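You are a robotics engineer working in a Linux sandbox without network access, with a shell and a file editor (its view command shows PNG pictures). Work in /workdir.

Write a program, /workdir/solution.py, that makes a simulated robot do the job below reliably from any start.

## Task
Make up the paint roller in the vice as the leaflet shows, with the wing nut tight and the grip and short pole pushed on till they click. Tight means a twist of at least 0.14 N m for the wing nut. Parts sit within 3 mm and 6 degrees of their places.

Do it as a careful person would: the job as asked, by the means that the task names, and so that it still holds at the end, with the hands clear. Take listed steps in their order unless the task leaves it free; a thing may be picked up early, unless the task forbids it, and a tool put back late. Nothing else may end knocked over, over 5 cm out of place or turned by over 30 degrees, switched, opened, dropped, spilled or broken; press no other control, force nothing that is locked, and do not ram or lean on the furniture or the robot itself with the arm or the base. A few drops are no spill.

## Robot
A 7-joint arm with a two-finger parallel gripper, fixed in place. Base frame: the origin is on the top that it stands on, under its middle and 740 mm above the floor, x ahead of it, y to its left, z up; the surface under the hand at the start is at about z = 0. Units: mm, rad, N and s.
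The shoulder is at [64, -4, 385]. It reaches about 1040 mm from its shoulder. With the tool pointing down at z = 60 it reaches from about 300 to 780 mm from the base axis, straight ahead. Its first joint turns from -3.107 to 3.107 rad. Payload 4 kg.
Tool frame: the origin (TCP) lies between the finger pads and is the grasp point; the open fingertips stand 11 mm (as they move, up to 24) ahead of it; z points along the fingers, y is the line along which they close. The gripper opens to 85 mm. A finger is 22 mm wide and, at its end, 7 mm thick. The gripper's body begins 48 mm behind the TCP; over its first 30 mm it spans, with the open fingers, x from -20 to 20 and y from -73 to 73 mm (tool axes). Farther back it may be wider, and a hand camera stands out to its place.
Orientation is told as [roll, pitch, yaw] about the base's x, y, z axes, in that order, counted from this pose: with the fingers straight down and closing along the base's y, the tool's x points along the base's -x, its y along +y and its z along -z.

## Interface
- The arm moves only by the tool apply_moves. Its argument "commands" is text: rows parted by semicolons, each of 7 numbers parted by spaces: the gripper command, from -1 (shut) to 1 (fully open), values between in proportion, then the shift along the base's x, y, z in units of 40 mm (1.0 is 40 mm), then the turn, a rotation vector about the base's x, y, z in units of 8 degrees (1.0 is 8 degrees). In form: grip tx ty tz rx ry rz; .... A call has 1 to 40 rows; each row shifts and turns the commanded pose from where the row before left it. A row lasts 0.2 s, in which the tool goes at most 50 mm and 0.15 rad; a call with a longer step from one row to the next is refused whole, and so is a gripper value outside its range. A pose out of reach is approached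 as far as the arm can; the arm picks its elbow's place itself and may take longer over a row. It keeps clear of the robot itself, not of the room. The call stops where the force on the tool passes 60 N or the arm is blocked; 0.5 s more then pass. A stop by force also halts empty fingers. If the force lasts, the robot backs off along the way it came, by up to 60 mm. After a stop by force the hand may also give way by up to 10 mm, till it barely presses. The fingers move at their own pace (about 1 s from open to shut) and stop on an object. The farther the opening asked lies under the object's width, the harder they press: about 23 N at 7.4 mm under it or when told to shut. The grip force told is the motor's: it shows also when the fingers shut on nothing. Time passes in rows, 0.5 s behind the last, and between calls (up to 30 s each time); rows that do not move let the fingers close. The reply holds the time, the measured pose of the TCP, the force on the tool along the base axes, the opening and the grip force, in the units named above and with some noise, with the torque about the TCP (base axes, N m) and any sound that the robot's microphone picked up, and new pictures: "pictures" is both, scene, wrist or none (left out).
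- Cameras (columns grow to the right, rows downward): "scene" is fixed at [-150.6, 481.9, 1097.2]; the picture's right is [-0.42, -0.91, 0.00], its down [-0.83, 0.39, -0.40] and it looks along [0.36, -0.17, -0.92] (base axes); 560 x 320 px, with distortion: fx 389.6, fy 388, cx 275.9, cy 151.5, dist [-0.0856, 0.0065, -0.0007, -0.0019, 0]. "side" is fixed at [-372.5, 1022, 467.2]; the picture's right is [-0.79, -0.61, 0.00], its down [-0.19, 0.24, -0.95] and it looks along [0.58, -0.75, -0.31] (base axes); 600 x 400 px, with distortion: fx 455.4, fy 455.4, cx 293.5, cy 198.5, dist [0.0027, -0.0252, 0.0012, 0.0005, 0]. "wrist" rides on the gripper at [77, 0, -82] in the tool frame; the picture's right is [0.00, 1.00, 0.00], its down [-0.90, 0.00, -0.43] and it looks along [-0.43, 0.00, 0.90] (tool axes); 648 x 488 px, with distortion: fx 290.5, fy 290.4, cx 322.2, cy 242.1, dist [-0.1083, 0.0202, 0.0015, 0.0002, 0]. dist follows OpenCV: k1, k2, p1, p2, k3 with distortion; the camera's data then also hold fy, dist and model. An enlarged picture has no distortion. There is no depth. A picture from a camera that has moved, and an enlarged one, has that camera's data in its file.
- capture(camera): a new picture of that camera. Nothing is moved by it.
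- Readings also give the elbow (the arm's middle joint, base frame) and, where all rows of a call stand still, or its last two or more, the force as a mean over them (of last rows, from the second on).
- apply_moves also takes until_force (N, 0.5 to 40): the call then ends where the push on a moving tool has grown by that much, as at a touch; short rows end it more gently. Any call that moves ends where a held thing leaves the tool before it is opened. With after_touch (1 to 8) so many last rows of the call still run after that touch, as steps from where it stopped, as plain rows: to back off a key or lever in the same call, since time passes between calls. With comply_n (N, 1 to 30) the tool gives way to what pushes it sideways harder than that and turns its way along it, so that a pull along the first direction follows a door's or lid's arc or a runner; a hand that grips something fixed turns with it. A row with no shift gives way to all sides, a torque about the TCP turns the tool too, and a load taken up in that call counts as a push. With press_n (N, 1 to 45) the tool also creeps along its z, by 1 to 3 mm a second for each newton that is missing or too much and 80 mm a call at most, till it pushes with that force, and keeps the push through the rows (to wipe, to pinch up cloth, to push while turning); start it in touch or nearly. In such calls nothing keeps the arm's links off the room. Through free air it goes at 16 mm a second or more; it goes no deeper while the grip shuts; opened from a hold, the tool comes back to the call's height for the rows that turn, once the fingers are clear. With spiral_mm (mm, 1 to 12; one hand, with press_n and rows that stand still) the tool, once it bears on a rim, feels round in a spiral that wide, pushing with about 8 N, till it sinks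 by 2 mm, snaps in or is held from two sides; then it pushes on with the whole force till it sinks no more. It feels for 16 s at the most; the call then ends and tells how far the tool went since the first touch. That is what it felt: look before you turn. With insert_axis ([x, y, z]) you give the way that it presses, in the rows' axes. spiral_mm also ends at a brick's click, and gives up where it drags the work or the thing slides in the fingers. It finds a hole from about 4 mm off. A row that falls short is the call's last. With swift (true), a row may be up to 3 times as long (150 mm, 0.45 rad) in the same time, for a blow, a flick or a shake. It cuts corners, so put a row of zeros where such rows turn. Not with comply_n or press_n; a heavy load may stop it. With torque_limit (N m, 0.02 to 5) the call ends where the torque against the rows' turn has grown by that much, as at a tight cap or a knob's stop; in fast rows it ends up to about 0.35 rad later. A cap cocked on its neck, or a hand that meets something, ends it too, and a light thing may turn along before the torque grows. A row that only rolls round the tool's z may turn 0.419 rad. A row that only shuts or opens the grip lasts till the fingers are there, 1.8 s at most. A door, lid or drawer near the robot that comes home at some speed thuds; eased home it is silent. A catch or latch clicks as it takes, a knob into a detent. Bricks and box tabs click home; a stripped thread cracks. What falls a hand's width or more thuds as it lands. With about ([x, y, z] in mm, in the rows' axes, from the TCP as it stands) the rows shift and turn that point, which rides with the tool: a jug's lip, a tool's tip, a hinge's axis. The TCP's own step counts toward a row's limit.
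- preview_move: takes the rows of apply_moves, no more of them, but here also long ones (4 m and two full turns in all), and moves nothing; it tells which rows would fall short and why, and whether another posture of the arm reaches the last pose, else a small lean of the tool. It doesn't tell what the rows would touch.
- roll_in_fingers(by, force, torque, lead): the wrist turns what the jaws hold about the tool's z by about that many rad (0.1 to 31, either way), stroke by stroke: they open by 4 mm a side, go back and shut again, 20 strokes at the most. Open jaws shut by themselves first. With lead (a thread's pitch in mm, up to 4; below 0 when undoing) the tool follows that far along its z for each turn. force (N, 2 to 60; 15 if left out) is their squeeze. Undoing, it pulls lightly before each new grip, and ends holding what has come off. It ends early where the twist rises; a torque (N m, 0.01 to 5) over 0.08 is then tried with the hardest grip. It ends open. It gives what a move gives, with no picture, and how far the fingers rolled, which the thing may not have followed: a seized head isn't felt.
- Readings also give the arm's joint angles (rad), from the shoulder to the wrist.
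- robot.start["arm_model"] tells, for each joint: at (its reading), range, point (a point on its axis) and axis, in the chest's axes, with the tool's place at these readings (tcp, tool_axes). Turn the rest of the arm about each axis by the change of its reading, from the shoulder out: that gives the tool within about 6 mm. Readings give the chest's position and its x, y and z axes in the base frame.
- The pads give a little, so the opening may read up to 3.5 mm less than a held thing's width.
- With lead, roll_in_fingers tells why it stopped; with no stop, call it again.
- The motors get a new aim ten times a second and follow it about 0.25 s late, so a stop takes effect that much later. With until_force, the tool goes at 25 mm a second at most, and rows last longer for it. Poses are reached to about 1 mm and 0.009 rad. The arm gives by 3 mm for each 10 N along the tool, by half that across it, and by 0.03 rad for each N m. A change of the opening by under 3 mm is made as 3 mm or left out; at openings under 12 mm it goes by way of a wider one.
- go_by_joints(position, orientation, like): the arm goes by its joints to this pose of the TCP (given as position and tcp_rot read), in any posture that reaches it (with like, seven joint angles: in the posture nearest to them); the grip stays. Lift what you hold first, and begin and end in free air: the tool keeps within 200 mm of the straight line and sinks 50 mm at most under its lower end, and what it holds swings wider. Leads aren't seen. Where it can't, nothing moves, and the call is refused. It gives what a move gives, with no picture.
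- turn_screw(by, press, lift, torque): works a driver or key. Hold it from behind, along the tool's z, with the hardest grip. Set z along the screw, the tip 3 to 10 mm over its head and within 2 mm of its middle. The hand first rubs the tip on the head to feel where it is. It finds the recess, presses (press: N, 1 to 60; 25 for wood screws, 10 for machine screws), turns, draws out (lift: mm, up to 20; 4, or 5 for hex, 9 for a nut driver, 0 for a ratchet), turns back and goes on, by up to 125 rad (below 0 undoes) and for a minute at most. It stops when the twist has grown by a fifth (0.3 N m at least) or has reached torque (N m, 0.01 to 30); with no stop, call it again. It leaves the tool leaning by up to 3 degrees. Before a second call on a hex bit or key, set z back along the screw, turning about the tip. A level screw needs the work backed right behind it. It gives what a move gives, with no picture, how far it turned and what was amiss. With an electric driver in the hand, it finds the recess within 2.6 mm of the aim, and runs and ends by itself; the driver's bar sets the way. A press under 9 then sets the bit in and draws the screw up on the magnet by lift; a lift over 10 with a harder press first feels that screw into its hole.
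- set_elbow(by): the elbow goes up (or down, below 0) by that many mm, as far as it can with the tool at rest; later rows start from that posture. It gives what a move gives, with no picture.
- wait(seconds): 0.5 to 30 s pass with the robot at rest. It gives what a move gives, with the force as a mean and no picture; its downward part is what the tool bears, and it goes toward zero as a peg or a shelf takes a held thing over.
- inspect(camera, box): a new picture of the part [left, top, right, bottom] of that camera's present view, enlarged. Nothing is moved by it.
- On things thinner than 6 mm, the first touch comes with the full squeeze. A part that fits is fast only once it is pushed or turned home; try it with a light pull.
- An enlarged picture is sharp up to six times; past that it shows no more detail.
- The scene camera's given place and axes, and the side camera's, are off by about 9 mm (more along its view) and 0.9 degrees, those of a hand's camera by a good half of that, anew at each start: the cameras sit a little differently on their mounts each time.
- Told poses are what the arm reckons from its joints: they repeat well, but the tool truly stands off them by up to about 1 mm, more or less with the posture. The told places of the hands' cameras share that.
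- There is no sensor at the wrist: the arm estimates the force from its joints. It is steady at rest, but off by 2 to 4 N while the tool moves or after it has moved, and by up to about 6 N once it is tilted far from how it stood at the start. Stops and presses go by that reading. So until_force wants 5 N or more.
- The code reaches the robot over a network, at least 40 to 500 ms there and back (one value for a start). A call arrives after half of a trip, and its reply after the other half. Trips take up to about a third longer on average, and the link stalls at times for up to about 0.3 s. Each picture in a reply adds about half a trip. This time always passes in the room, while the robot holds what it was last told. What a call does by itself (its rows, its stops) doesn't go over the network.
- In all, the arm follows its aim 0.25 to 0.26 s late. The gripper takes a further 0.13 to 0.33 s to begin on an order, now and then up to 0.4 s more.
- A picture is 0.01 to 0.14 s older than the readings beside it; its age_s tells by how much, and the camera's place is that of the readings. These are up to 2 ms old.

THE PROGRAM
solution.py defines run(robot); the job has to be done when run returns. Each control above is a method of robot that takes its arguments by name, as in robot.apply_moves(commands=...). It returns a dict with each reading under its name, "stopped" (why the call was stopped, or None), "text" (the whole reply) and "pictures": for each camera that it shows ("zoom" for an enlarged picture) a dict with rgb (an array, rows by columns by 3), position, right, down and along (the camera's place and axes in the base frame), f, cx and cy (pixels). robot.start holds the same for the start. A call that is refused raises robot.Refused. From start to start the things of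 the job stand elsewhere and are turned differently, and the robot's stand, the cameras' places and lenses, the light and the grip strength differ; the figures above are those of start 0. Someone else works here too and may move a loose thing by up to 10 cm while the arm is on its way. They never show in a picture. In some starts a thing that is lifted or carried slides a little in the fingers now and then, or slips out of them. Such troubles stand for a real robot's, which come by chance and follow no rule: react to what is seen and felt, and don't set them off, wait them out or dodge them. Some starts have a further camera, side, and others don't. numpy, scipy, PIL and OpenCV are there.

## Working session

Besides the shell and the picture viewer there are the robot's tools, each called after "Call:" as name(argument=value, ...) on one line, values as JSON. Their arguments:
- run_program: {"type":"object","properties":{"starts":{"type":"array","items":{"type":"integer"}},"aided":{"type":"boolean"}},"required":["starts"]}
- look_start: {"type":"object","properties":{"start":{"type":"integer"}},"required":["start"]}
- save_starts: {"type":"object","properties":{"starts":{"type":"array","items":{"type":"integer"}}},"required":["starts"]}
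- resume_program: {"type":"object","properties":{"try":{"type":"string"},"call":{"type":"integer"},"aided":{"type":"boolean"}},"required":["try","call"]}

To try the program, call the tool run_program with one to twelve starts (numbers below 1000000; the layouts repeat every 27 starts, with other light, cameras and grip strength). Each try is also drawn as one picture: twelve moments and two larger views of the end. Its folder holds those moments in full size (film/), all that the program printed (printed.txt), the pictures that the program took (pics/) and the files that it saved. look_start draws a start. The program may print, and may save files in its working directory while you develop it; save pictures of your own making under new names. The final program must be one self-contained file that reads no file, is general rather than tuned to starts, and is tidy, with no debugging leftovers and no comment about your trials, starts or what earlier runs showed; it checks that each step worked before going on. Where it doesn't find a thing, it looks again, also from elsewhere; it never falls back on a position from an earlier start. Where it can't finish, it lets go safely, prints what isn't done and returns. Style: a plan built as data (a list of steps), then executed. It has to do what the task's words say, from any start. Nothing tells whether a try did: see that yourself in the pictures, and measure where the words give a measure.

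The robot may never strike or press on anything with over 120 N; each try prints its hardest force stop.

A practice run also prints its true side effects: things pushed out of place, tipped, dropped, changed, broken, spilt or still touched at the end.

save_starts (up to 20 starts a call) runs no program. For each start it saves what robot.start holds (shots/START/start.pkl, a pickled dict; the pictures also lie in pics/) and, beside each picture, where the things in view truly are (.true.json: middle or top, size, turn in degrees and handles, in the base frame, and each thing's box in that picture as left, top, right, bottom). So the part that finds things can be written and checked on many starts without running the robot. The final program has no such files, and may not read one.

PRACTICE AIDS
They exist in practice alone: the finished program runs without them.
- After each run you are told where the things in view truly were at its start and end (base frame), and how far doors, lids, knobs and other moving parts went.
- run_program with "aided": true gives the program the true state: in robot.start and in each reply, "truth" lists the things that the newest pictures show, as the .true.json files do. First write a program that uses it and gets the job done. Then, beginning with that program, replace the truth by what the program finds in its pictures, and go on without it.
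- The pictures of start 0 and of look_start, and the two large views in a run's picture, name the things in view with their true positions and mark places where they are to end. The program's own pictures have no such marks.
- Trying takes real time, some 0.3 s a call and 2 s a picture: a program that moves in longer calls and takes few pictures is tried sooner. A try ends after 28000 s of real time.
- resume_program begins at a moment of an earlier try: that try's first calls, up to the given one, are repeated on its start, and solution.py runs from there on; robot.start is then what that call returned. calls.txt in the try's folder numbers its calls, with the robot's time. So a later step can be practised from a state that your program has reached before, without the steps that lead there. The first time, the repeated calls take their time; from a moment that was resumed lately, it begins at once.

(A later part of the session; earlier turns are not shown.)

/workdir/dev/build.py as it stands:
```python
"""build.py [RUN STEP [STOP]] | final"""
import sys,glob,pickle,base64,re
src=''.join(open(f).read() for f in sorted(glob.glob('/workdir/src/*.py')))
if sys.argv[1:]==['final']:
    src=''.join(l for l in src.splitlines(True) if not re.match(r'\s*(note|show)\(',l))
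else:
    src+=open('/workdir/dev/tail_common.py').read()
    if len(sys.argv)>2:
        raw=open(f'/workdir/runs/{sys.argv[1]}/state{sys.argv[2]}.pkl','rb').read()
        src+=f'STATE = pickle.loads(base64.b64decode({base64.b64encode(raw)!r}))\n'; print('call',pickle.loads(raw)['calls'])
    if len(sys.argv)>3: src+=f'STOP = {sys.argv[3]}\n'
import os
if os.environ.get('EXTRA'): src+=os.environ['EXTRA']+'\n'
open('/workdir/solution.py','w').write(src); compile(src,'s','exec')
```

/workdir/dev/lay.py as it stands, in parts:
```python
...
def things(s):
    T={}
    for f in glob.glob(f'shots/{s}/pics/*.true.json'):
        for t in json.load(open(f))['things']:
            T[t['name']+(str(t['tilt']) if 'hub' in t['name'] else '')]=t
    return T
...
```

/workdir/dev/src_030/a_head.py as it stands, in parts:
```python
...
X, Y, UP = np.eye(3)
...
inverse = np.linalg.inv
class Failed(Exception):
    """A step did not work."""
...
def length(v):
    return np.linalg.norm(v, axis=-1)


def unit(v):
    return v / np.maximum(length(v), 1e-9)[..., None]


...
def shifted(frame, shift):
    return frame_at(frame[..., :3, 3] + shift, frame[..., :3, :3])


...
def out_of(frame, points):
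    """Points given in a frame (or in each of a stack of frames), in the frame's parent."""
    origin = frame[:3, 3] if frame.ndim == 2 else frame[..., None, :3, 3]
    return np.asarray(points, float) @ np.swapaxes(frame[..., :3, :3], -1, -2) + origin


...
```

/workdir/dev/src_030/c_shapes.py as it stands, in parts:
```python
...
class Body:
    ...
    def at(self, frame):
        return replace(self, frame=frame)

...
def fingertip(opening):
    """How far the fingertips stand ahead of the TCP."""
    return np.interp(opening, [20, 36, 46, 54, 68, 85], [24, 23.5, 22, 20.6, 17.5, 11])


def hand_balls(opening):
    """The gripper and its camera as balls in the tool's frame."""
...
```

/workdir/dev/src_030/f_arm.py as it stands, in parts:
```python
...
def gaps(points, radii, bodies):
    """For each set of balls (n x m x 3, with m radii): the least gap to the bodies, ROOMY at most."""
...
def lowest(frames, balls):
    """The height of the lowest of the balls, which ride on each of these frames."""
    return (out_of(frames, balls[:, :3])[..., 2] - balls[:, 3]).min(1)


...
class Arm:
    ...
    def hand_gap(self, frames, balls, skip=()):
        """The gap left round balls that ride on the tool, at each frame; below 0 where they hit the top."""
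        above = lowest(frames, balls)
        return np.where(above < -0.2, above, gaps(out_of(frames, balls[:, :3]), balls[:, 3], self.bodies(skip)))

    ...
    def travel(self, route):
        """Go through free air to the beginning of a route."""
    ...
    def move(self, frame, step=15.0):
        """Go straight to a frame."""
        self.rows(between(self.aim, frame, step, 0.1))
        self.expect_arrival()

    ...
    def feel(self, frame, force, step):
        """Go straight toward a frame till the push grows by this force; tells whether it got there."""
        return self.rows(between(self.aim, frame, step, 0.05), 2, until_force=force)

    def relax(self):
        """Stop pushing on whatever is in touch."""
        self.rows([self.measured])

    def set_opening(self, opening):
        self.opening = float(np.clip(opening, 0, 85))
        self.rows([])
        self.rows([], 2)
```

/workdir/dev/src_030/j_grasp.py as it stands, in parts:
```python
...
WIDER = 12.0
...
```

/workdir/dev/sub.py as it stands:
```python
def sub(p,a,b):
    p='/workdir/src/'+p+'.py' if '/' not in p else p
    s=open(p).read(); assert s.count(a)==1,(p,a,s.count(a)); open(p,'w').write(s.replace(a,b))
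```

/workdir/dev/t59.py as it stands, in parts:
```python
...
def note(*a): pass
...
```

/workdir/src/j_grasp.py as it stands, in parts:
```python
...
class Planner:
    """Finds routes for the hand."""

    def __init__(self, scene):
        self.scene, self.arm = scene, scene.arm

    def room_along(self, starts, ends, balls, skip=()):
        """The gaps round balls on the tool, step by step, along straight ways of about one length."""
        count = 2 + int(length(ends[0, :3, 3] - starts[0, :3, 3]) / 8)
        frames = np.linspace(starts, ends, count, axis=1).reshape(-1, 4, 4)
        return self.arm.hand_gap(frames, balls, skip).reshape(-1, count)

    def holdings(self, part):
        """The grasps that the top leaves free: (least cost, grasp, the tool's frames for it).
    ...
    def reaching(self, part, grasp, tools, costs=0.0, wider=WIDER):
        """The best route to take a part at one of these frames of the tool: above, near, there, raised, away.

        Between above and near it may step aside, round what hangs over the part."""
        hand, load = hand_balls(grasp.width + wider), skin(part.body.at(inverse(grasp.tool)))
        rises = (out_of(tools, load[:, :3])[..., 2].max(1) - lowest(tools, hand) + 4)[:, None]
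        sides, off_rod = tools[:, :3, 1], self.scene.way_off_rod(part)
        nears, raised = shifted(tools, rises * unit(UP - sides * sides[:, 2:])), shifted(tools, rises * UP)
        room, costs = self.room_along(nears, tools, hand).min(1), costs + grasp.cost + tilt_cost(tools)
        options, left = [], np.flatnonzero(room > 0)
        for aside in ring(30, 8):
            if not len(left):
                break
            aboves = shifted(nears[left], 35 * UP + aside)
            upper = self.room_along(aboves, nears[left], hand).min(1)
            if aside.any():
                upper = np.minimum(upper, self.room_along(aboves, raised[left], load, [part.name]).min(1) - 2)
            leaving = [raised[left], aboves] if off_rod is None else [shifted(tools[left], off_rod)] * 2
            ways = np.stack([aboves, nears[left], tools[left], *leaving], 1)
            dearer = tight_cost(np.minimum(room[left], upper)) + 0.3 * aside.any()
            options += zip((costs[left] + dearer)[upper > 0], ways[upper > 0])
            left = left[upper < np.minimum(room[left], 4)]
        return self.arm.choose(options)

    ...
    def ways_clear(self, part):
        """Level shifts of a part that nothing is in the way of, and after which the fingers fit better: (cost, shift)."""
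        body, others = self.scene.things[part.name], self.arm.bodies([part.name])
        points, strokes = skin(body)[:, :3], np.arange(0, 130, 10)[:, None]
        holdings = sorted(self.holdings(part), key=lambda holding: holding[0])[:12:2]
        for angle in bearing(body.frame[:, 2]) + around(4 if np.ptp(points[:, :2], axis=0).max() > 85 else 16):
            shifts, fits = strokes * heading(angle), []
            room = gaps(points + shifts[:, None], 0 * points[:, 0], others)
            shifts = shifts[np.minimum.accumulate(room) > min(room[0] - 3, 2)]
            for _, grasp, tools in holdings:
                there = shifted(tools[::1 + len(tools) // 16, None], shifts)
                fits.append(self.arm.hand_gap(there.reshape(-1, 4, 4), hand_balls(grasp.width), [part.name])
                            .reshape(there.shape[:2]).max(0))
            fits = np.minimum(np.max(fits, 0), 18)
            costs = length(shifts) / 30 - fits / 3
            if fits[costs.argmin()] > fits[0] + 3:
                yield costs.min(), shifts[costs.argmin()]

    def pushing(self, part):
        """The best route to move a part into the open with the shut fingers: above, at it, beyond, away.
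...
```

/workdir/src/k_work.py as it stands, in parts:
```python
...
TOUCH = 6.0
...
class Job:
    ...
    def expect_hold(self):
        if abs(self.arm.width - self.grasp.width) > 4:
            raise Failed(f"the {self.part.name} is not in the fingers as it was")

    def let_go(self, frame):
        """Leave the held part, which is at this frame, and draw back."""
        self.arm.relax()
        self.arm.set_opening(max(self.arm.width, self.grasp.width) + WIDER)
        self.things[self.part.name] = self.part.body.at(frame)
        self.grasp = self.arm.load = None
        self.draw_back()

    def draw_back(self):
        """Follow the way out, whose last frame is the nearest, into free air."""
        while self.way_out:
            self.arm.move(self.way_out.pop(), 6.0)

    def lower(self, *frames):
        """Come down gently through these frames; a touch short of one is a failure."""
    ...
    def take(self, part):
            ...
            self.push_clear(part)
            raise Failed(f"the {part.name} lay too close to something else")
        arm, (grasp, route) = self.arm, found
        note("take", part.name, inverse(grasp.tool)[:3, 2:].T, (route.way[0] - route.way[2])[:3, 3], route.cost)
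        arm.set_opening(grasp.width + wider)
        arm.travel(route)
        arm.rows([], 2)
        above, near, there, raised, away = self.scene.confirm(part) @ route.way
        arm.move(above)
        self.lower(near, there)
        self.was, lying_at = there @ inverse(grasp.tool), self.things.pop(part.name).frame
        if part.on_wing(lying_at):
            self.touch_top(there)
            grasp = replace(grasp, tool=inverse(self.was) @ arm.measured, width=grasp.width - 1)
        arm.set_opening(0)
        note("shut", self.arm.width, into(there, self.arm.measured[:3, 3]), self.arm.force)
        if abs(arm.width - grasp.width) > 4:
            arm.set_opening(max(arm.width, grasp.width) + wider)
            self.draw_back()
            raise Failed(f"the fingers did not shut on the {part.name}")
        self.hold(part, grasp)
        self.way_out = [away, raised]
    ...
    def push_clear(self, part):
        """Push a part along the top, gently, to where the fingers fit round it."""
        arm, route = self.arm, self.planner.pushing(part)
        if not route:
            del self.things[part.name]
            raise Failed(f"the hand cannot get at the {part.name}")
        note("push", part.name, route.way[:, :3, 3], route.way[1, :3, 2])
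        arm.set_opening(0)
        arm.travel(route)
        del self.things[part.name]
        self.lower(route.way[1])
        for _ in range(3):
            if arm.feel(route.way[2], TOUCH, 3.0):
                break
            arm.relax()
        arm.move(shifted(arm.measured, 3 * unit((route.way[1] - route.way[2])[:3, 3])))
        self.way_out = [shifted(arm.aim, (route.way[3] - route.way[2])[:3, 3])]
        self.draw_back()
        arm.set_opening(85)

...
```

```bash
cd /workdir && python3 - <<'EOF'
exec(open('dev/sub.py').read())
sub('j_grasp','''                fits.append(self.arm.hand_gap(there.reshape(-1, 4, 4), hand_balls(grasp.width), [part.name])
                            .reshape(there.shape[:2]).max(0))
            fits = np.minimum(np.max(fits, 0), 18)
            costs = length(shifts) / 30 - fits / 3
            if fits[costs.argmin()] > fits[0] + 3:
''','''                hand = hand_balls(grasp.width + WIDER)
                fits.extend(gaps(out_of(there.reshape(-1, 4, 4), hand[:, :3]), hand[:, 3], others).reshape(there.shape[:2]))
            costs = length(shifts) / 30 - (np.clip(fits, -15, 15).max(0) + np.clip(fits, -15, 15).mean(0)) / 4
            if costs.min() < costs[0] - 0.3:
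''')
EOF
(timeout 560 python3 dev/t59.py "[98,11,35,('025_start29',9,'grip')]" > dev/o1.txt 2>&1) & (timeout 560 python3 dev/t59.py "[119,4,31,('025_start40',7,'wing nut')]" > dev/o2.txt 2>&1); wait; cat dev/o1.txt dev/o2.txt
```

```text
98 spacer 030_start58 gap 3 axis z 0.0 STUCK 24s
11 wing nut 030_start55 gap 0 axis z 1.0 STUCK 31s
35 spacer 030_start54 gap 0 axis z 1.0 STUCK 42s
('025_start29', 9, 'grip') grip 025_start29 gap 0 axis z 0.0 push84 ok0 38s
119 spacer 030_start58 gap 18 axis z 0.0 push14 STUCK 53s
4 wing nut 030_start62 gap 0 axis z -1.0 push94 ok0 45s
31 upper hub 030_start60 gap 27 axis z 1.0 push114 ok0 33s
('025_start40', 7, 'wing nut') wing nut 025_start40 gap 0 axis z 0.0 push64 ok0 31s
```

```bash
cd /workdir && python3 - <<'EOF'
exec(open('dev/sub.py').read())
sub('j_grasp','''            if costs.min() < costs[0] - 0.3:
                yield costs.min(), shifts[costs.argmin()]
''','''            better = np.flatnonzero(costs[:costs.argmin() + 1] < costs[0] - 0.2)[::-3]
            yield from zip(costs[better], shifts[better])
''')
EOF
(timeout 560 python3 dev/t59.py "[98,35,('025_start29',9,'grip')]" > dev/o1.txt 2>&1) & (timeout 560 python3 dev/t59.py "[119,4,('025_start40',7,'wing nut')]" > dev/o2.txt 2>&1); wait; cat dev/o1.txt dev/o2.txt;  EXTRA="LOST=('grip',556)" python3 dev/build.py 025_start29 9 10
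```

```text
98 spacer 030_start58 gap 3 axis z 0.0 push34 ok0 45s
35 spacer 030_start54 gap 0 axis z 1.0 STUCK 82s
('025_start29', 9, 'grip') grip 025_start29 gap 0 axis z 0.0 push84 ok0 46s
119 spacer 030_start58 gap 18 axis z 0.0 push14 STUCK 94s
4 wing nut 030_start62 gap 0 axis z -1.0 push94 ok0 88s
('025_start40', 7, 'wing nut') wing nut 025_start40 gap 0 axis z 0.0 push64 ok0 77s
call 536
```

Call:
resume_program(try="runs/025_start29", call=556, aided=true)

```text
start 29: the program ran to its end; ended at 1962 s after 144 calls; force stops 0; side effects: none; picture: runs/032_start29/film.png
truly, at the start (base frame, mm): spacer bush middle [68.0, 421.0, 5.0], turned 136.0 degrees; roller hub middle [191.0, 515.0, 14.0], turned 88.0 degrees; fleece sleeve middle [413.0, 606.0, 75.0], turned 39.0 degrees; roller hub middle [214.0, 709.0, 14.0], turned 71.0 degrees; wing nut middle [273.0, 630.0, 7.0], turned 129.0 degrees; roller grip middle [201.0, 308.0, 30.0], turned -177.0 degrees; short click pole middle [406.0, 155.0, 30.0], turned -180.0 degrees
truly, at the end (base frame, mm): roller hub middle [394.0, 551.0, 14.0], turned -92.0 degrees; fleece sleeve middle [312.0, 509.0, 120.0], turned -72.0 degrees; roller hub middle [310.0, 501.0, 211.0], turned -104.0 degrees; wing nut middle [310.0, 500.0, 243.0], turned -171.0 degrees; roller grip middle [310.0, 329.0, 148.0], turned 0.0 degrees; short click pole middle [406.0, 155.0, 30.0], turned -180.0 degrees; leaflet middle [558.0, 337.0, 133.0], turned -87.0 degrees
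Trouble, trying to push the grip on till it clicks: the grip lay too close to something else.
The roller is made up.
```

```bash
cd /workdir && grep -v "press\|stroke\|nip\|show" runs/032_start29/log.txt | cut -c1-230 | head -40; EXTRA="LOST=('wing nut',508)" python3 dev/build.py 025_start40 7 9
```

```text
[0s c556] ==== step 9 push the grip on till it clicks t 1531.1
[1s c556] to drop []
[5s c561] seat grip [-0.44 -0.23  1.2 ] [ 0.01 -1.    0.  ] 0.08
[51s c593] examine pole [407.06 154.56  30.  ] [ 0. -1.  0.] 0.7 [0.59, 0.29, 0.09, 0.09, 0.09, 0.08]
[70s c601] examine grip [373.26 282.64  14.69] [-0.03 -1.    0.02] 0.75 [0.68, 0.68, 0.19, 0.18, 0.15, 0.12]
[105s c601] push grip [[338.48 199.67  95.57] [362.47 198.93  29.82] [364.73 272.9   29.82] [340.74 273.63  95.57]] [ 0.34 -0.01 -0.94]
[124s c616] 
[124s c616] Trouble, trying to push the grip on till it clicks: the grip lay too close to something else.
[126s c619] seat grip [3.41 1.21 5.77] [-0.01 -1.   -0.01] 0.16
[171s c652] examine pole [407.19 154.51  30.  ] [ 0. -1.  0.] 0.7 [0.66, 0.3, 0.2, 0.1, 0.09, 0.08]
[189s c660] examine grip [377.41 348.83  14.34] [-0.07 -1.    0.02] 0.78 [0.54, 0.54, 0.12, 0.12, 0.09, 0.09]
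[194s c660] take grip [[-1.   -0.    0.  ] [51.   -0.   15.72]] [ 5.8  -0.44 68.  ] 0.88
[199s c665] confirm grip [377.82 348.68  14.59] [ 0.41 -0.15  0.26] 0.0 0.73
[203s c674] shut 28.9 [ 0.16  0.17 -0.36] [-0.19  0.6   3.72]
[205s c676] bring 0.2 [310.81 392.32 148.42]
[209s c681] in hand grip [-0.59 -0.06 -0.95] [-0.    0.23 -0.02] [-0.46 -0.01  0.  ] 0.55 0.64
[213s c685]     apply_moves stopped in row 38: the force on the tool changed by as much as was ask None [311.4, 341.0, 163.7] [-0.7, -0.9, 0.3]
[214s c687] thread [0. 0. 0.] 0.98
[215s c688] push [ -1.1 -11.3   3.9] [311.1 341.3 163.4]
[215s c689] push [ -2.7 -13.7   5.4] [311.1 341.4 163.4]
[216s c690] push [ -1.8 -15.2   3.7] [311.  341.5 163.3]
[216s c691] push [ -1.5 -17.1   4.4] [310.8 341.8 163.1]
[216s c692]     apply_moves  snap [311.1, 342.8, 163.6] [-0.5, -17.6, 4.8]
[216s c692] push [ -0.5 -17.6   4.8] [311.1 342.8 163.6]
[220s c700] seat grip [-0.61  0.55  0.37] [ 0. -1.  0.] 0.78
[221s c700] The roller is made up.
[221s c700] end t 1961.4
call 485
```

Call:
resume_program(try="runs/025_start40", call=508, aided=true)

```text
start 40: the program ran to its end; ended at 2632 s after 447 calls; force stops 0; side effects: none; picture: runs/033_start40/film.png
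truly, at the start (base frame, mm): spacer bush middle [228.0, 439.0, 5.0], turned -32.0 degrees; roller hub middle [212.0, 367.0, 14.0], turned -63.0 degrees; fleece sleeve middle [432.0, 640.0, 75.0], turned 63.0 degrees; roller hub middle [271.0, 593.0, 14.0], turned 130.0 degrees; wing nut middle [339.0, 525.0, 7.0], turned -80.0 degrees; roller grip middle [201.0, 208.0, 30.0], turned -177.0 degrees; short click pole middle [406.0, 55.0, 30.0], turned -180.0 degrees
truly, at the end (base frame, mm): spacer bush middle [311.0, 400.0, 60.0], turned -8.0 degrees; roller hub middle [310.0, 400.0, 79.0], turned -82.0 degrees; fleece sleeve middle [310.0, 400.0, 148.0], turned 177.0 degrees; roller hub middle [310.0, 400.0, 217.0], turned -69.0 degrees; wing nut middle [310.0, 400.0, 243.0], turned -180.0 degrees; roller grip middle [201.0, 208.0, 30.0], turned -177.0 degrees; short click pole middle [406.0, 55.0, 30.0], turned -180.0 degrees; leaflet middle [554.0, 290.0, 133.0], turned -89.0 degrees
truly, parts that move: right window turns from 0 (shut) to 40 (open) degrees: 0 at the start, 0 to 0 on the way, 0 at the end
Trouble, trying to put the wing nut on the axle: the wing nut lay too close to something else.
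Trouble, trying to put the wing nut on the axle: the fingers did not shut on the wing nut.
Trouble, trying to put the wing nut on the axle: the wing nut lay too close to something else.
The roller is made up.
```

```bash
cd /workdir && grep -v "press\|stroke\|nip\|examine pole\|examine grip" runs/033_start40/log.txt | cut -c1-230 | grep -v "show [0-9]* \[ *[24]0[0-9]\." | head -60
```

```text
[317s c508] ==== step 7 put the wing nut on the axle t 1344.0
[318s c508] to drop []
[323s c511] seat wing nut [ 0.8   0.55 -5.37] [0. 0. 1.] 0.14
          show 1 [311.54 400.57 240.01] []
[399s c556] examine wing nut [248.23 240.69   7.  ] [-0.57 -0.82  0.  ] 0.61 [0.47, 0.46, 0.19, 0.17, 0.08, 0.07]
          show 4 [248.23 240.69   7.  ] [([246.0, 239.0, 7.0], -35.0, 90)]
[474s c556] push wing nut [[253.53 211.16  97.7 ] [253.53 211.16  27.7 ] [242.22 274.15  27.7 ] [242.22 274.15  97.7 ]] [ 0.  0. -1.]
[485s c566]     apply_moves stopped in row 9: the force on the tool changed by as much as was aske None [250.3, 230.2, 28.3] [1.0, -1.6, 1.8]
[486s c568]     apply_moves stopped in row 3: the force on the tool changed by as much as was aske None [249.1, 233.2, 27.7] [1.7, 0.6, -0.3]
[487s c570]     apply_moves stopped in row 4: the force on the tool changed by as much as was aske None [249.1, 238.8, 28.0] [1.9, -0.5, 0.7]
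[489s c575] 
[489s c575] Trouble, trying to put the wing nut on the axle: the wing nut lay too close to something else.
[497s c580] seat wing nut [ 0.3   0.72 -2.66] [0.   0.01 1.  ] 0.21
          show 5 [311.05 400.75 242.72] []
[592s c628] examine wing nut [204.31 780.87   7.  ] [-0.2  -0.98  0.  ] 0.12 [0.09, 0.09, 0.08, 0.08, 0.08, 0.08]
[611s c637] examine wing nut [257.28 266.37   7.  ] [-0.8 -0.6  0. ] 0.71 [0.51, 0.51, 0.16, 0.15, 0.11, 0.11]
          show 9 [257.28 266.37   7.  ] [([254.0, 265.0, 7.0], -53.0, 90)]
[615s c637] take wing nut [[  0.98   0.    -0.17] [-13.32   0.    22.17]] [ 0.    0.   49.41] 3.37
[632s c646] confirm wing nut [257.23 266.17   7.06] [-0.05 -0.2   0.06] -0.31 0.71
          show 10 [257.23 266.17   7.06] [([254.0, 265.0, 7.0], -53.0, 90)]
[635s c654] touch [-0.04  0.24 -3.68] [1.13 0.54 4.81]
[635s c655] touch [-0.04  0.24 -3.68] [1.08 0.51 4.78]
[636s c658] shut 13.3 [-0.99 -1.27 -1.37] [ 3.76 -3.55 11.86]
[638s c662] 
[638s c662] Trouble, trying to put the wing nut on the axle: the fingers did not shut on the wing nut.
[652s c669] seat wing nut [-0.66  0.08  0.5 ] [-0.01 -0.    1.  ] 0.16
          show 11 [310.   400.04 245.89] []
[736s c720] examine wing nut [255.55 279.68   7.  ] [-0.98  0.22  0.  ] 0.68 [0.48, 0.48, 0.25, 0.18, 0.14, 0.09]
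          show 14 [255.55 279.68   7.  ] [([252.0, 281.0, 7.0], -103.0, 90)]
[787s c720] push wing nut [[251.26 282.68  94.4 ] [270.92 268.91  28.65] [185.73 328.57  28.65] [166.07 342.34  94.4 ]] [ 0.28 -0.2  -0.94]
[799s c730]     apply_moves stopped in row 22: the force on the tool changed by as much as was ask None [223.4, 302.2, 29.3] [0.1, -0.4, 0.1]
[800s c732]     apply_moves stopped in row 6: the force on the tool changed by as much as was aske None [214.1, 308.0, 29.8] [1.8, -0.9, -0.8]
[801s c734]     apply_moves stopped in row 7: the force on the tool changed by as much as was aske None [204.8, 315.3, 29.0] [0.5, -1.7, 0.3]
[803s c739] 
[803s c739] Trouble, trying to put the wing nut on the axle: the wing nut lay too close to something else.
[811s c744] seat wing nut [ 0.08 -0.05 -1.97] [-0.  0.  1.] 0.1
          show 15 [310.8  399.95 243.42] []
[893s c790] examine wing nut [188.49 318.3    7.  ] [-0.99 -0.17  0.  ] 0.63 [0.48, 0.47, 0.23, 0.2, 0.17, 0.13]
          show 18 [188.49 318.3    7.  ] [([185.0, 319.0, 7.0], -81.0, 90)]
[897s c790] take wing nut [[  1.   -0.   -0. ] [-15.2   0.   18.5]] [ 0.    0.   48.95] 1.88
[901s c796] confirm wing nut [188.16 318.82   7.04] [-0.33  0.52  0.04] -0.31 0.68
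          show 19 [188.16 318.82   7.04] [([185.0, 319.0, 7.0], -81.0, 90)]
[904s c804]     apply_moves stopped in row 8: the force on the tool changed by as much as was aske None [181.4, 317.9, 21.3] [2.2, 1.2, 0.8]
[904s c804] touch [ 0.29  0.28 -4.24] [2.2 1.2 0.8]
[904s c805] touch [ 0.19  0.28 -4.24] [1.96 0.61 5.47]
[905s c808] shut 35.7 [-0.17  0.46  2.24] [1.71 2.03 3.95]
[906s c810] bring 2.6 [310.72 399.99 237.34]
[916s c817] in hand wing nut [0.81 0.22 0.96] [ 2.02  0.19 -0.08] [-0.55 -0.17 -0.01] 0.74 0.76
          show 20 [311.11 400.53 278.24] [([310.0, 402.0, 281.0], -178.0, 0)]
[918s c820]     apply_moves stopped in row 15: the force on the tool changed by as much as was ask None [314.2, 384.6, 253.3] [0.2, -0.9, -1.7]
[919s c821]     apply_moves stopped in row 4: the force on the tool changed by as much as was aske None [314.2, 384.6, 253.2] [0.3, -0.6, -1.4]
[919s c822]     apply_moves stopped in row 4: the force on the tool changed by as much as was aske None [314.2, 384.6, 253.1] [-0.1, -0.9, -1.4]
[919s c822] thread [0. 0. 0.] 1.66
[927s c830] seat wing nut [-0.16 -1.06  0.64] [0. 0. 1.] 0.77
          show 21 [310.56 398.93 246.03] [([310.0, 400.0, 249.0], 179.0, 0)]
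[927s c830] ==== step 8 tighten the wing nut t 2280.2
[1079s c939]     apply_moves stopped in row 7: the torque grew by the amount asked; the commanded p None [310.4, 399.6, 260.6] [1.8, 0.4, 0.5]
[1093s c955] seat wing nut [-0.47 -0.94 -5.78] [0. 0. 1.] 0.82
          show 22 [310.28 399.06 239.61] [([310.0, 400.0, 243.0], -180.0, 0)]
[1093s c955] The roller is made up.
```

```bash
cd /workdir && python3 - <<'EOF'
exec(open('dev/sub.py').read())
sub('j_grasp','''    """Finds routes for the hand."""

    def __init__(self, scene):
        self.scene, self.arm = scene, scene.arm
''','''    """Finds routes for the hand; `tried` holds the tool's frames at which taking a part has just failed."""

    def __init__(self, scene):
        self.scene, self.arm, self.tried = scene, scene.arm, []
''')
sub('j_grasp','''        options, left = [], np.flatnonzero(room > 0)
''','''        for tried in self.tried:
            change = inverse(tried) @ tools
            costs += 1.5 * ((length(change[:, :3, 3]) < 12) & (np.abs(change[:, 1, 1]) * change[:, 2, 2] > 0.95))
        options, left = [], np.flatnonzero(room > 0)
''')
sub('k_work','''        arm.move(above)
        self.lower(near, there)
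        self.was, lying_at = there @ inverse(grasp.tool), self.things.pop(part.name).frame
''','''        self.was, lying_at = there @ inverse(grasp.tool), self.things[part.name].frame
        self.planner.tried.append(there)
        arm.move(above)
        try:
            self.lower(near, there)
        finally:
            del self.things[part.name]
''')
sub('k_work','''        self.draw_back()
        self.expect_hold()

    def push_clear''','''        self.draw_back()
        self.expect_hold()
        self.planner.tried.clear()

    def push_clear''')
sub('k_work','''        try:
            self.lower(near, there)
        finally:
            del self.things[part.name]
''','''        del self.things[part.name]
        self.lower(near, there)
''')
sub('k_work','''        self.lower(route.way[1])
        for _ in range(3):
            if arm.feel(route.way[2], TOUCH, 3.0):
                break
            arm.relax()
        arm.move(shifted(arm.measured, 3 * unit((route.way[1] - route.way[2])[:3, 3])))
        self.way_out = [shifted(arm.aim, (route.way[3] - route.way[2])[:3, 3])]
''','''        above, at, beyond, _ = route.way
        self.lower(at)
        if at[2, 3] - fingertip(0) > part.body.solids[0].high[0]:
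            arm.feel(shifted(at, -4 * UP), TOUCH, 1.0)
        for _ in range(3):
            if arm.feel(shifted(arm.aim, (beyond - arm.aim)[:3, 3] * (1, 1, 0)), 1.5 * TOUCH, 3.0):
                break
        self.way_out = [shifted(arm.measured, (above - at)[:3, 3] + 3 * unit((at - beyond)[:3, 3]))]
''')
EOF
sed -n '/def take/,/def touch_top/p' src/k_work.py
```

```text
    def take(self, part):
        """Pick a part up."""
        for wider, trim in ((WIDER, 0), (WIDER, 8), (BARELY_WIDER, 16)):
            self.things["clutter"] = replace(self.things["clutter"], trim=trim)
            found = self.planner.fetching(part, wider)
            if found:
                break
        else:
            self.push_clear(part)
            raise Failed(f"the {part.name} lay too close to something else")
        arm, (grasp, route) = self.arm, found
        note("take", part.name, inverse(grasp.tool)[:3, 2:].T, (route.way[0] - route.way[2])[:3, 3], route.cost)
        arm.set_opening(grasp.width + wider)
        arm.travel(route)
        arm.rows([], 2)
        above, near, there, raised, away = self.scene.confirm(part) @ route.way
        self.was, lying_at = there @ inverse(grasp.tool), self.things[part.name].frame
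        self.planner.tried.append(there)
        arm.move(above)
        del self.things[part.name]
        self.lower(near, there)
        if part.on_wing(lying_at):
            self.touch_top(there)
            grasp = replace(grasp, tool=inverse(self.was) @ arm.measured, width=grasp.width - 1)
        arm.set_opening(0)
        note("shut", self.arm.width, into(there, self.arm.measured[:3, 3]), self.arm.force)
        if abs(arm.width - grasp.width) > 4:
            arm.set_opening(max(arm.width, grasp.width) + wider)
            self.draw_back()
            raise Failed(f"the fingers did not shut on the {part.name}")
        self.hold(part, grasp)
        self.way_out = [away, raised]
        self.draw_back()
        self.expect_hold()
        self.planner.tried.clear()

    def push_clear(self, part):
        """Push a part along the top, gently, to where the fingers fit round it."""
        arm, route = self.arm, self.planner.pushing(part)
        if not route:
            del self.things[part.name]
            raise Failed(f"the hand cannot get at the {part.name}")
        note("push", part.name, route.way[:, :3, 3], route.way[1, :3, 2])
        arm.set_opening(0)
        arm.travel(route)
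        del self.things[part.name]
        above, at, beyond, _ = route.way
        self.lower(at)
        if at[2, 3] - fingertip(0) > part.body.solids[0].high[0]:
            arm.feel(shifted(at, -4 * UP), TOUCH, 1.0)
        for _ in range(3):
            if arm.feel(shifted(arm.aim, (beyond - arm.aim)[:3, 3] * (1, 1, 0)), 1.5 * TOUCH, 3.0):
                break
        self.way_out = [shifted(arm.measured, (above - at)[:3, 3] + 3 * unit((at - beyond)[:3, 3]))]
        self.draw_back()
        arm.set_opening(85)

    def touch_top(self, frame):
```

```bash
cd /workdir && python3 - <<'EOF'
exec(open('dev/sub.py').read())
sub('k_work','''        arm, route = self.arm, self.planner.pushing(part)
        if not route:
            del self.things[part.name]
            raise Failed(f"the hand cannot get at the {part.name}")
        note("push", part.name, route.way[:, :3, 3], route.way[1, :3, 2])
        arm.set_opening(0)
        arm.travel(route)
        del self.things[part.name]
        above, at, beyond, _ = route.way
        self.lower(at)
        if at[2, 3] - fingertip(0) > part.body.solids[0].high[0]:
''','''        arm, route = self.arm, self.planner.pushing(part)
        if route:
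            note("push", part.name, route.way[:, :3, 3], route.way[1, :3, 2])
            arm.set_opening(0)
            arm.travel(route)
        middle = self.things.pop(part.name).middle
        if not route:
            raise Failed(f"the hand cannot get at the {part.name}")
        above, at, beyond, _ = route.way
        self.lower(at)
        if lowest(at[None], hand_balls(0))[0] > middle[2]:
''')
sub('k_work','"""Push a part along the top, gently,','"""Push or roll a part along the top, gently,')
EOF
EXTRA="DROPS = 2" python3 dev/build.py
```

```text
(no output)
```

Call:
run_program(starts=[81,82,83,84,85,86,87,88,89,90,91,92], aided=true)

```text
start 81: the program ran to its end; ended at 1780 s after 660 calls; force stops 0; side effects: none; picture: runs/034_start81/film.png
truly, at the start (base frame, mm): spacer bush middle [139.0, 374.0, 5.0], turned 126.0 degrees; roller hub middle [117.0, 487.0, 14.0], turned 20.0 degrees; fleece sleeve middle [263.0, 502.0, 75.0], turned 23.0 degrees; roller hub middle [146.0, 638.0, 14.0], turned 127.0 degrees; wing nut middle [358.0, 379.0, 7.0], turned -168.0 degrees; roller grip middle [151.0, 258.0, 30.0], turned -177.0 degrees; short click pole middle [356.0, 105.0, 30.0], turned -180.0 degrees
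truly, at the end (base frame, mm): spacer bush middle [260.0, 450.0, 60.0], turned -25.0 degrees; roller hub middle [259.0, 451.0, 79.0], turned 1.0 degrees; fleece sleeve middle [259.0, 451.0, 148.0], turned 37.0 degrees; roller hub middle [259.0, 450.0, 217.0], turned 149.0 degrees; wing nut middle [260.0, 450.0, 243.0], turned -165.0 degrees; roller grip middle [260.0, 279.0, 148.0], turned 179.0 degrees; short click pole middle [260.0, 72.0, 148.0], turned 180.0 degrees; leaflet middle [503.0, 301.0, 133.0], turned -89.0 degrees
truly, parts that move: right window turns from 0 (shut) to 40 (open) degrees: 0 at the start, 0 to 0 on the way, 0 at the end
Trouble, trying to put the upper hub in the sleeve: a move ended early: the held thing left the tool; the commanded pose is now the measured one.
Trouble, trying to push the pole in till it clicks: dropped for practice.
The roller is made up.

start 82: the program ran to its end; ended at 2061 s after 830 calls; force stops 0; side effects: none; picture: runs/034_start82/film.png
truly, at the start (base frame, mm): 
truly, at the end (base frame, mm): spacer bush middle [432.0, 7.0, 60.0], turned 127.0 degrees; roller hub middle [432.0, 7.0, 79.0], turned 41.0 degrees; fleece sleeve middle [431.0, 6.0, 148.0], turned -50.0 degrees; roller hub middle [431.0, 7.0, 217.0], turned 49.0 degrees; wing nut middle [431.0, 7.0, 243.0], turned 166.0 degrees; roller grip middle [552.0, -114.0, 148.0], turned -135.0 degrees; short click pole middle [699.0, -260.0, 148.0], turned 46.0 degrees
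Trouble, trying to put the lower hub on the axle: dropped for practice.
Trouble, trying to put the sleeve on the lower hub: dropped for practice.
Trouble, trying to push the grip on till it clicks: a move ended early: stopped in row 4: the held thing left the tool; the commanded pose is now the measured one.
The roller is made up.

start 83: the program ran to its end; ended at 1844 s after 693 calls; force stops 0; side effects: none; picture: runs/034_start83/film.png
truly, at the start (base frame, mm): spacer bush middle [68.0, 421.0, 5.0], turned 136.0 degrees; roller hub middle [191.0, 515.0, 14.0], turned 88.0 degrees; fleece sleeve middle [413.0, 606.0, 75.0], turned 39.0 degrees; roller hub middle [214.0, 709.0, 14.0], turned 71.0 degrees; wing nut middle [273.0, 630.0, 7.0], turned 129.0 degrees; roller grip middle [201.0, 308.0, 30.0], turned -177.0 degrees; short click pole middle [406.0, 155.0, 30.0], turned -180.0 degrees
truly, at the end (base frame, mm): spacer bush middle [310.0, 501.0, 60.0], turned -103.0 degrees; roller hub middle [310.0, 501.0, 79.0], turned -38.0 degrees; fleece sleeve middle [310.0, 501.0, 148.0], turned -26.0 degrees; roller hub middle [310.0, 501.0, 217.0], turned 166.0 degrees; wing nut middle [310.0, 500.0, 243.0], turned -178.0 degrees; roller grip middle [310.0, 329.0, 148.0], turned 180.0 degrees; short click pole middle [310.0, 122.0, 148.0], turned 180.0 degrees; leaflet middle [558.0, 337.0, 133.0], turned -87.0 degrees
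truly, parts that move: right window turns from 0 (shut) to 40 (open) degrees: 0 at the start, 0 to 0 on the way, 0 at the end
Trouble, trying to put the lower hub on the axle: dropped for practice.
Trouble, trying to push the pole in till it clicks: dropped for practice.
The roller is made up.

start 84: the program ran to its end; ended at 4446 s after 1342 calls; force stops 0; side effects: none; picture: runs/034_start84/film.png
truly, at the start (base frame, mm): spacer bush middle [172.0, 530.0, 5.0], turned -102.0 degrees; roller hub middle [170.0, 655.0, 14.0], turned 159.0 degrees; fleece sleeve middle [376.0, 538.0, 75.0], turned 19.0 degrees; roller hub middle [388.0, 711.0, 14.0], turned 94.0 degrees; wing nut middle [379.0, 381.0, 7.0], turned -11.0 degrees; roller grip middle [201.0, 308.0, 30.0], turned -177.0 degrees; short click pole middle [406.0, 155.0, 30.0], turned -180.0 degrees
truly, at the end (base frame, mm): spacer bush middle [309.0, 501.0, 60.0], turned -68.0 degrees; roller hub middle [310.0, 501.0, 79.0], turned 136.0 degrees; fleece sleeve middle [310.0, 501.0, 148.0], turned 135.0 degrees; roller hub middle [310.0, 501.0, 217.0], turned 9.0 degrees; wing nut middle [435.0, 436.0, 7.0], turned 143.0 degrees; roller grip middle [201.0, 308.0, 30.0], turned -177.0 degrees; short click pole middle [406.0, 155.0, 30.0], turned -180.0 degrees; leaflet middle [549.0, 339.0, 133.0], turned -91.0 degrees
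Trouble, trying to put the spacer on the axle: the spacer is no longer where it was seen.
Trouble, trying to put the wing nut on the axle: dropped for practice.
Trouble, trying to put the wing nut on the axle: the wing nut is not to be found.
Trouble, trying to put the wing nut on the axle: the wing nut is not to be found.
Trouble, trying to put the wing nut on the axle: the wing nut is not to be found.
Trouble, trying to put the wing nut on the axle: the wing nut is not to be found.
Trouble, trying to put the wing nut on the axle: the wing nut is not to be found.
Trouble, trying to put the wing nut on the axle: the wing nut is not to be found.
Trouble, trying to put the wing nut on the axle: the wing nut is not to be found.
Trouble, trying to put the wing nut on the axle: the wing nut is not to be found.
Trouble, trying to put the wing nut on the axle: the wing nut is not to be found.
Trouble, trying to put the wing nut on the axle: the wing nut lay too close to something else.
Trouble, trying to put the wing nut on the axle: the wing nut is not to be found.
Not done: put the wing nut on the axle; tighten the wing nut; push the grip on till it clicks; push the pole in till it clicks.

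start 85: the program ran to its end; ended at 3689 s after 1340 calls; force stops 0; side effects: none; picture: runs/034_start85/film.png
truly, at the start (base frame, mm): spacer bush middle [417.0, 269.0, 5.0], turned -98.0 degrees; roller hub middle [181.0, -19.0, 14.0], turned -46.0 degrees; fleece sleeve middle [362.0, 166.0, 75.0], turned -68.0 degrees; roller hub middle [189.0, 148.0, 14.0], turned 98.0 degrees; wing nut middle [511.0, 63.0, 7.0], turned -93.0 degrees; roller grip middle [419.0, -136.0, 30.0], turned -132.0 degrees; short click pole middle [672.0, -98.0, 30.0], turned -135.0 degrees; leaflet middle [680.0, 109.0, 133.0], turned -46.0 degrees
truly, at the end (base frame, mm): spacer bush middle [361.0, 78.0, 60.0], turned 172.0 degrees; roller hub middle [361.0, 78.0, 79.0], turned -89.0 degrees; fleece sleeve middle [361.0, 78.0, 148.0], turned -180.0 degrees; roller hub middle [361.0, 78.0, 217.0], turned 179.0 degrees; wing nut middle [361.0, 78.0, 243.0], turned 45.0 degrees; roller grip middle [481.0, -43.0, 148.0], turned -136.0 degrees; short click pole middle [628.0, -189.0, 148.0], turned -136.0 degrees
Trouble, trying to put the spacer on the axle: dropped for practice.
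Trouble, trying to put the lower hub on the axle: the lower hub is not to be found.
Trouble, trying to put the sleeve on the lower hub: dropped for practice.
Trouble, trying to push the grip on till it clicks: the grip is not to be found.
Trouble, trying to push the grip on till it clicks: the grip is not to be found.
The roller is made up.

start 86: the program ran to its end; ended at 1917 s after 707 calls; force stops 0; side effects: none; picture: runs/034_start86/film.png
truly, at the start (base frame, mm): spacer bush middle [351.0, 547.0, 5.0], turned 132.0 degrees; roller hub middle [400.0, 479.0, 14.0], turned -67.0 degrees; fleece sleeve middle [226.0, 458.0, 75.0], turned -96.0 degrees; roller hub middle [298.0, 628.0, 14.0], turned 73.0 degrees; wing nut middle [298.0, 519.0, 7.0], turned -88.0 degrees; roller grip middle [201.0, 208.0, 30.0], turned -177.0 degrees; short click pole middle [406.0, 55.0, 30.0], turned 180.0 degrees
truly, at the end (base frame, mm): spacer bush middle [310.0, 400.0, 60.0], turned -24.0 degrees; roller hub middle [310.0, 400.0, 79.0], turned 174.0 degrees; fleece sleeve middle [311.0, 401.0, 148.0], turned 124.0 degrees; roller hub middle [310.0, 401.0, 217.0], turned 93.0 degrees; wing nut middle [310.0, 400.0, 243.0], turned -165.0 degrees; roller grip middle [310.0, 229.0, 148.0], turned 0.0 degrees; short click pole middle [310.0, 22.0, 148.0], turned 180.0 degrees
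truly, parts that move: right window turns from 0 (shut) to 40 (open) degrees: 0 at the start, 0 to 0 on the way, 0 at the end
Trouble, trying to put the spacer on the axle: dropped for practice.
Trouble, trying to push the grip on till it clicks: dropped for practice.
The roller is made up.

start 87: the program ran to its end; ended at 2192 s after 896 calls; force stops 0; side effects: none; picture: runs/034_start87/film.png
truly, at the start (base frame, mm): spacer bush middle [34.0, 506.0, 5.0], turned 17.0 degrees; roller hub middle [132.0, 688.0, 14.0], turned -65.0 degrees; fleece sleeve middle [356.0, 687.0, 75.0], turned -123.0 degrees; roller hub middle [146.0, 606.0, 14.0], turned 118.0 degrees; wing nut middle [124.0, 536.0, 7.0], turned 21.0 degrees; roller grip middle [101.0, 308.0, 30.0], turned -177.0 degrees; short click pole middle [306.0, 155.0, 30.0], turned -180.0 degrees; leaflet middle [440.0, 327.0, 133.0], turned -90.0 degrees
truly, at the end (base frame, mm): spacer bush middle [210.0, 500.0, 60.0], turned -8.0 degrees; roller hub middle [209.0, 500.0, 79.0], turned -150.0 degrees; fleece sleeve middle [208.0, 500.0, 148.0], turned 120.0 degrees; roller hub middle [209.0, 500.0, 217.0], turned 1.0 degrees; wing nut middle [210.0, 500.0, 243.0], turned -166.0 degrees; roller grip middle [210.0, 329.0, 148.0], turned 0.0 degrees; short click pole middle [210.0, 122.0, 148.0], turned 180.0 degrees; leaflet middle [440.0, 327.0, 133.0], turned -90.0 degrees
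truly, parts that move: right window turns from 0 (shut) to 40 (open) degrees: 0 at the start, 0 to 0 on the way, 0 at the end
Trouble, trying to put the spacer on the axle: dropped for practice.
Trouble, trying to put the spacer on the axle: the spacer is no longer where it was seen.
Trouble, trying to put the sleeve on the lower hub: a move ended early: stopped in row 7: the held thing left the tool; the commanded pose is now the measured one.
Trouble, trying to push the grip on till it clicks: dropped for practice.
The roller is made up.

start 88: the program ran to its end; ended at 2097 s after 758 calls; force stops 0; side effects: none; picture: runs/034_start88/film.png
truly, at the start (base frame, mm): spacer bush middle [185.0, 374.0, 5.0], turned 160.0 degrees; roller hub middle [504.0, 634.0, 14.0], turned 91.0 degrees; fleece sleeve middle [406.0, 405.0, 75.0], turned 97.0 degrees; roller hub middle [403.0, 555.0, 14.0], turned 116.0 degrees; wing nut middle [304.0, 621.0, 7.0], turned 126.0 degrees; roller grip middle [201.0, 208.0, 30.0], turned -177.0 degrees; short click pole middle [406.0, 55.0, 30.0], turned -180.0 degrees
truly, at the end (base frame, mm): spacer bush middle [310.0, 400.0, 60.0], turned -176.0 degrees; roller hub middle [310.0, 401.0, 79.0], turned -47.0 degrees; fleece sleeve middle [310.0, 401.0, 148.0], turned 8.0 degrees; roller hub middle [310.0, 401.0, 217.0], turned -73.0 degrees; wing nut middle [310.0, 400.0, 243.0], turned -151.0 degrees; roller grip middle [310.0, 229.0, 148.0], turned 0.0 degrees; short click pole middle [310.0, 22.0, 148.0], turned 180.0 degrees
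Trouble, trying to put the lower hub on the axle: dropped for practice.
Trouble, trying to put the sleeve on the lower hub: dropped for practice.
The roller is made up.

start 89: the program ran to its end; ended at 1816 s after 667 calls; force stops 0; side effects: rl grip was dropped, not set down; rl pole was dropped, not set down; picture: runs/034_start89/film.png
truly, at the start (base frame, mm): spacer bush middle [464.0, 668.0, 5.0], turned 72.0 degrees; roller hub middle [236.0, 570.0, 14.0], turned -63.0 degrees; fleece sleeve middle [408.0, 401.0, 75.0], turned -168.0 degrees; roller hub middle [313.0, 646.0, 14.0], turned 116.0 degrees; wing nut middle [65.0, 478.0, 7.0], turned -162.0 degrees; roller grip middle [201.0, 308.0, 30.0], turned -177.0 degrees; short click pole middle [406.0, 155.0, 30.0], turned 180.0 degrees
truly, at the end (base frame, mm): spacer bush middle [310.0, 501.0, 60.0], turned -9.0 degrees; roller hub middle [310.0, 500.0, 79.0], turned -160.0 degrees; fleece sleeve middle [310.0, 501.0, 148.0], turned 142.0 degrees; roller hub middle [310.0, 501.0, 217.0], turned -135.0 degrees; wing nut middle [310.0, 500.0, 243.0], turned -166.0 degrees; roller grip middle [310.0, 329.0, 148.0], turned 0.0 degrees; short click pole middle [310.0, 122.0, 148.0], turned 180.0 degrees; leaflet middle [559.0, 330.0, 133.0], turned -90.0 degrees
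Trouble, trying to push the grip on till it clicks: dropped for practice.
Trouble, trying to push the pole in till it clicks: dropped for practice.
The roller is made up.

start 90: the program ran to its end; ended at 1854 s after 701 calls; force stops 0; side effects: rl grip was dropped, not set down; rl sleeve was dropped, not set down; picture: runs/034_start90/film.png
truly, at the start (base frame, mm): spacer bush middle [440.0, 277.0, 5.0], turned 83.0 degrees; roller hub middle [314.0, 296.0, 14.0], turned -137.0 degrees; fleece sleeve middle [406.0, 98.0, 75.0], turned 160.0 degrees; roller hub middle [249.0, 378.0, 14.0], turned 122.0 degrees; wing nut middle [278.0, 501.0, 7.0], turned 83.0 degrees; roller grip middle [201.0, 8.0, 30.0], turned -177.0 degrees; short click pole middle [406.0, -145.0, 30.0], turned -180.0 degrees; leaflet middle [559.0, 21.0, 133.0], turned -88.0 degrees
truly, at the end (base frame, mm): spacer bush middle [310.0, 200.0, 60.0], turned 3.0 degrees; roller hub middle [310.0, 200.0, 79.0], turned 172.0 degrees; fleece sleeve middle [311.0, 200.0, 148.0], turned -68.0 degrees; roller hub middle [310.0, 200.0, 217.0], turned -83.0 degrees; wing nut middle [310.0, 200.0, 243.0], turned -165.0 degrees; roller grip middle [310.0, 29.0, 148.0], turned 165.0 degrees; short click pole middle [310.0, -178.0, 148.0], turned 179.0 degrees
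truly, parts that move: right window turns from 0 (shut) to 40 (open) degrees: 0 at the start, 0 to 0 on the way, 0 at the end
Trouble, trying to put the sleeve on the lower hub: dropped for practice.
Trouble, trying to push the grip on till it clicks: dropped for practice.
The roller is made up.

start 91: the program ran to its end; ended at 2049 s after 845 calls; force stops 0; side effects: none; picture: runs/034_start91/film.png
truly, at the start (base frame, mm): spacer bush middle [479.0, 160.0, 5.0], turned 23.0 degrees; roller hub middle [753.0, 78.0, 14.0], turned 0.0 degrees; fleece sleeve middle [395.0, 289.0, 75.0], turned -70.0 degrees; roller hub middle [636.0, 196.0, 14.0], turned 26.0 degrees; wing nut middle [440.0, 32.0, 7.0], turned 171.0 degrees; roller grip middle [359.0, 75.0, 30.0], turned 138.0 degrees; short click pole middle [397.0, -178.0, 30.0], turned 135.0 degrees
truly, at the end (base frame, mm): spacer bush middle [573.0, 134.0, 60.0], turned 17.0 degrees; roller hub middle [573.0, 135.0, 79.0], turned -46.0 degrees; fleece sleeve middle [573.0, 134.0, 148.0], turned 51.0 degrees; roller hub middle [410.0, 341.0, 14.0], turned 129.0 degrees; wing nut middle [440.0, 32.0, 7.0], turned 171.0 degrees; roller grip middle [359.0, 75.0, 30.0], turned 138.0 degrees; short click pole middle [397.0, -178.0, 30.0], turned 135.0 degrees
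Trouble, trying to put the sleeve on the lower hub: dropped for practice.
Trouble, trying to put the upper hub in the sleeve: dropped for practice.
Trouble, trying to put the upper hub in the sleeve: the upper hub lay too close to something else.
Trouble, trying to put the upper hub in the sleeve: the upper hub cannot be mounted as it is held.
Trouble, trying to put the upper hub in the sleeve: the upper hub cannot be mounted as it is held.
Trouble, trying to put the upper hub in the sleeve: the upper hub cannot be mounted as it is held.
Trouble, trying to put the upper hub in the sleeve: the upper hub cannot be mounted as it is held.
Trouble, trying to put the upper hub in the sleeve: the upper hub cannot be mounted as it is held.
Trouble, trying to put the upper hub in the sleeve: the upper hub cannot be mounted as it is held.
Trouble, trying to put the upper hub in the sleeve: the upper hub cannot be mounted as it is held.
Trouble, trying to put the upper hub in the sleeve: the upper hub cannot be mounted as it is held.
Trouble, trying to put the upper hub in the sleeve: the upper hub cannot be mounted as it is held.
Trouble, trying to put the upper hub in the sleeve: the upper hub cannot be mounted as it is held.
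Not done: put the upper hub in the sleeve; put the wing nut on the axle; tighten the wing nut; push the grip on till it clicks; push the pole in till it clicks.

start 92: the program ran to its end; ended at 2129 s after 833 calls; force stops 0; side effects: none; picture: runs/034_start92/film.png
truly, at the start (base frame, mm): 
truly, at the end (base frame, mm): spacer bush middle [310.0, 451.0, 60.0], turned 22.0 degrees; roller hub middle [310.0, 451.0, 79.0], turned 62.0 degrees; fleece sleeve middle [310.0, 451.0, 148.0], turned 109.0 degrees; roller hub middle [310.0, 451.0, 217.0], turned -168.0 degrees; wing nut middle [310.0, 450.0, 243.0], turned -165.0 degrees; roller grip middle [310.0, 279.0, 148.0], turned 180.0 degrees; short click pole middle [310.0, 72.0, 148.0], turned 180.0 degrees; leaflet middle [546.0, 322.0, 133.0], turned -87.0 degrees
truly, parts that move: right window turns from 0 (shut) to 40 (open) degrees: 0 at the start, 0 to 0 on the way, 0 at the end
Trouble, trying to put the spacer on the axle: dropped for practice.
Trouble, trying to put the lower hub on the axle: the fingers did not shut on the lower hub.
Trouble, trying to put the lower hub on the axle: dropped for practice.
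The roller is made up.
```

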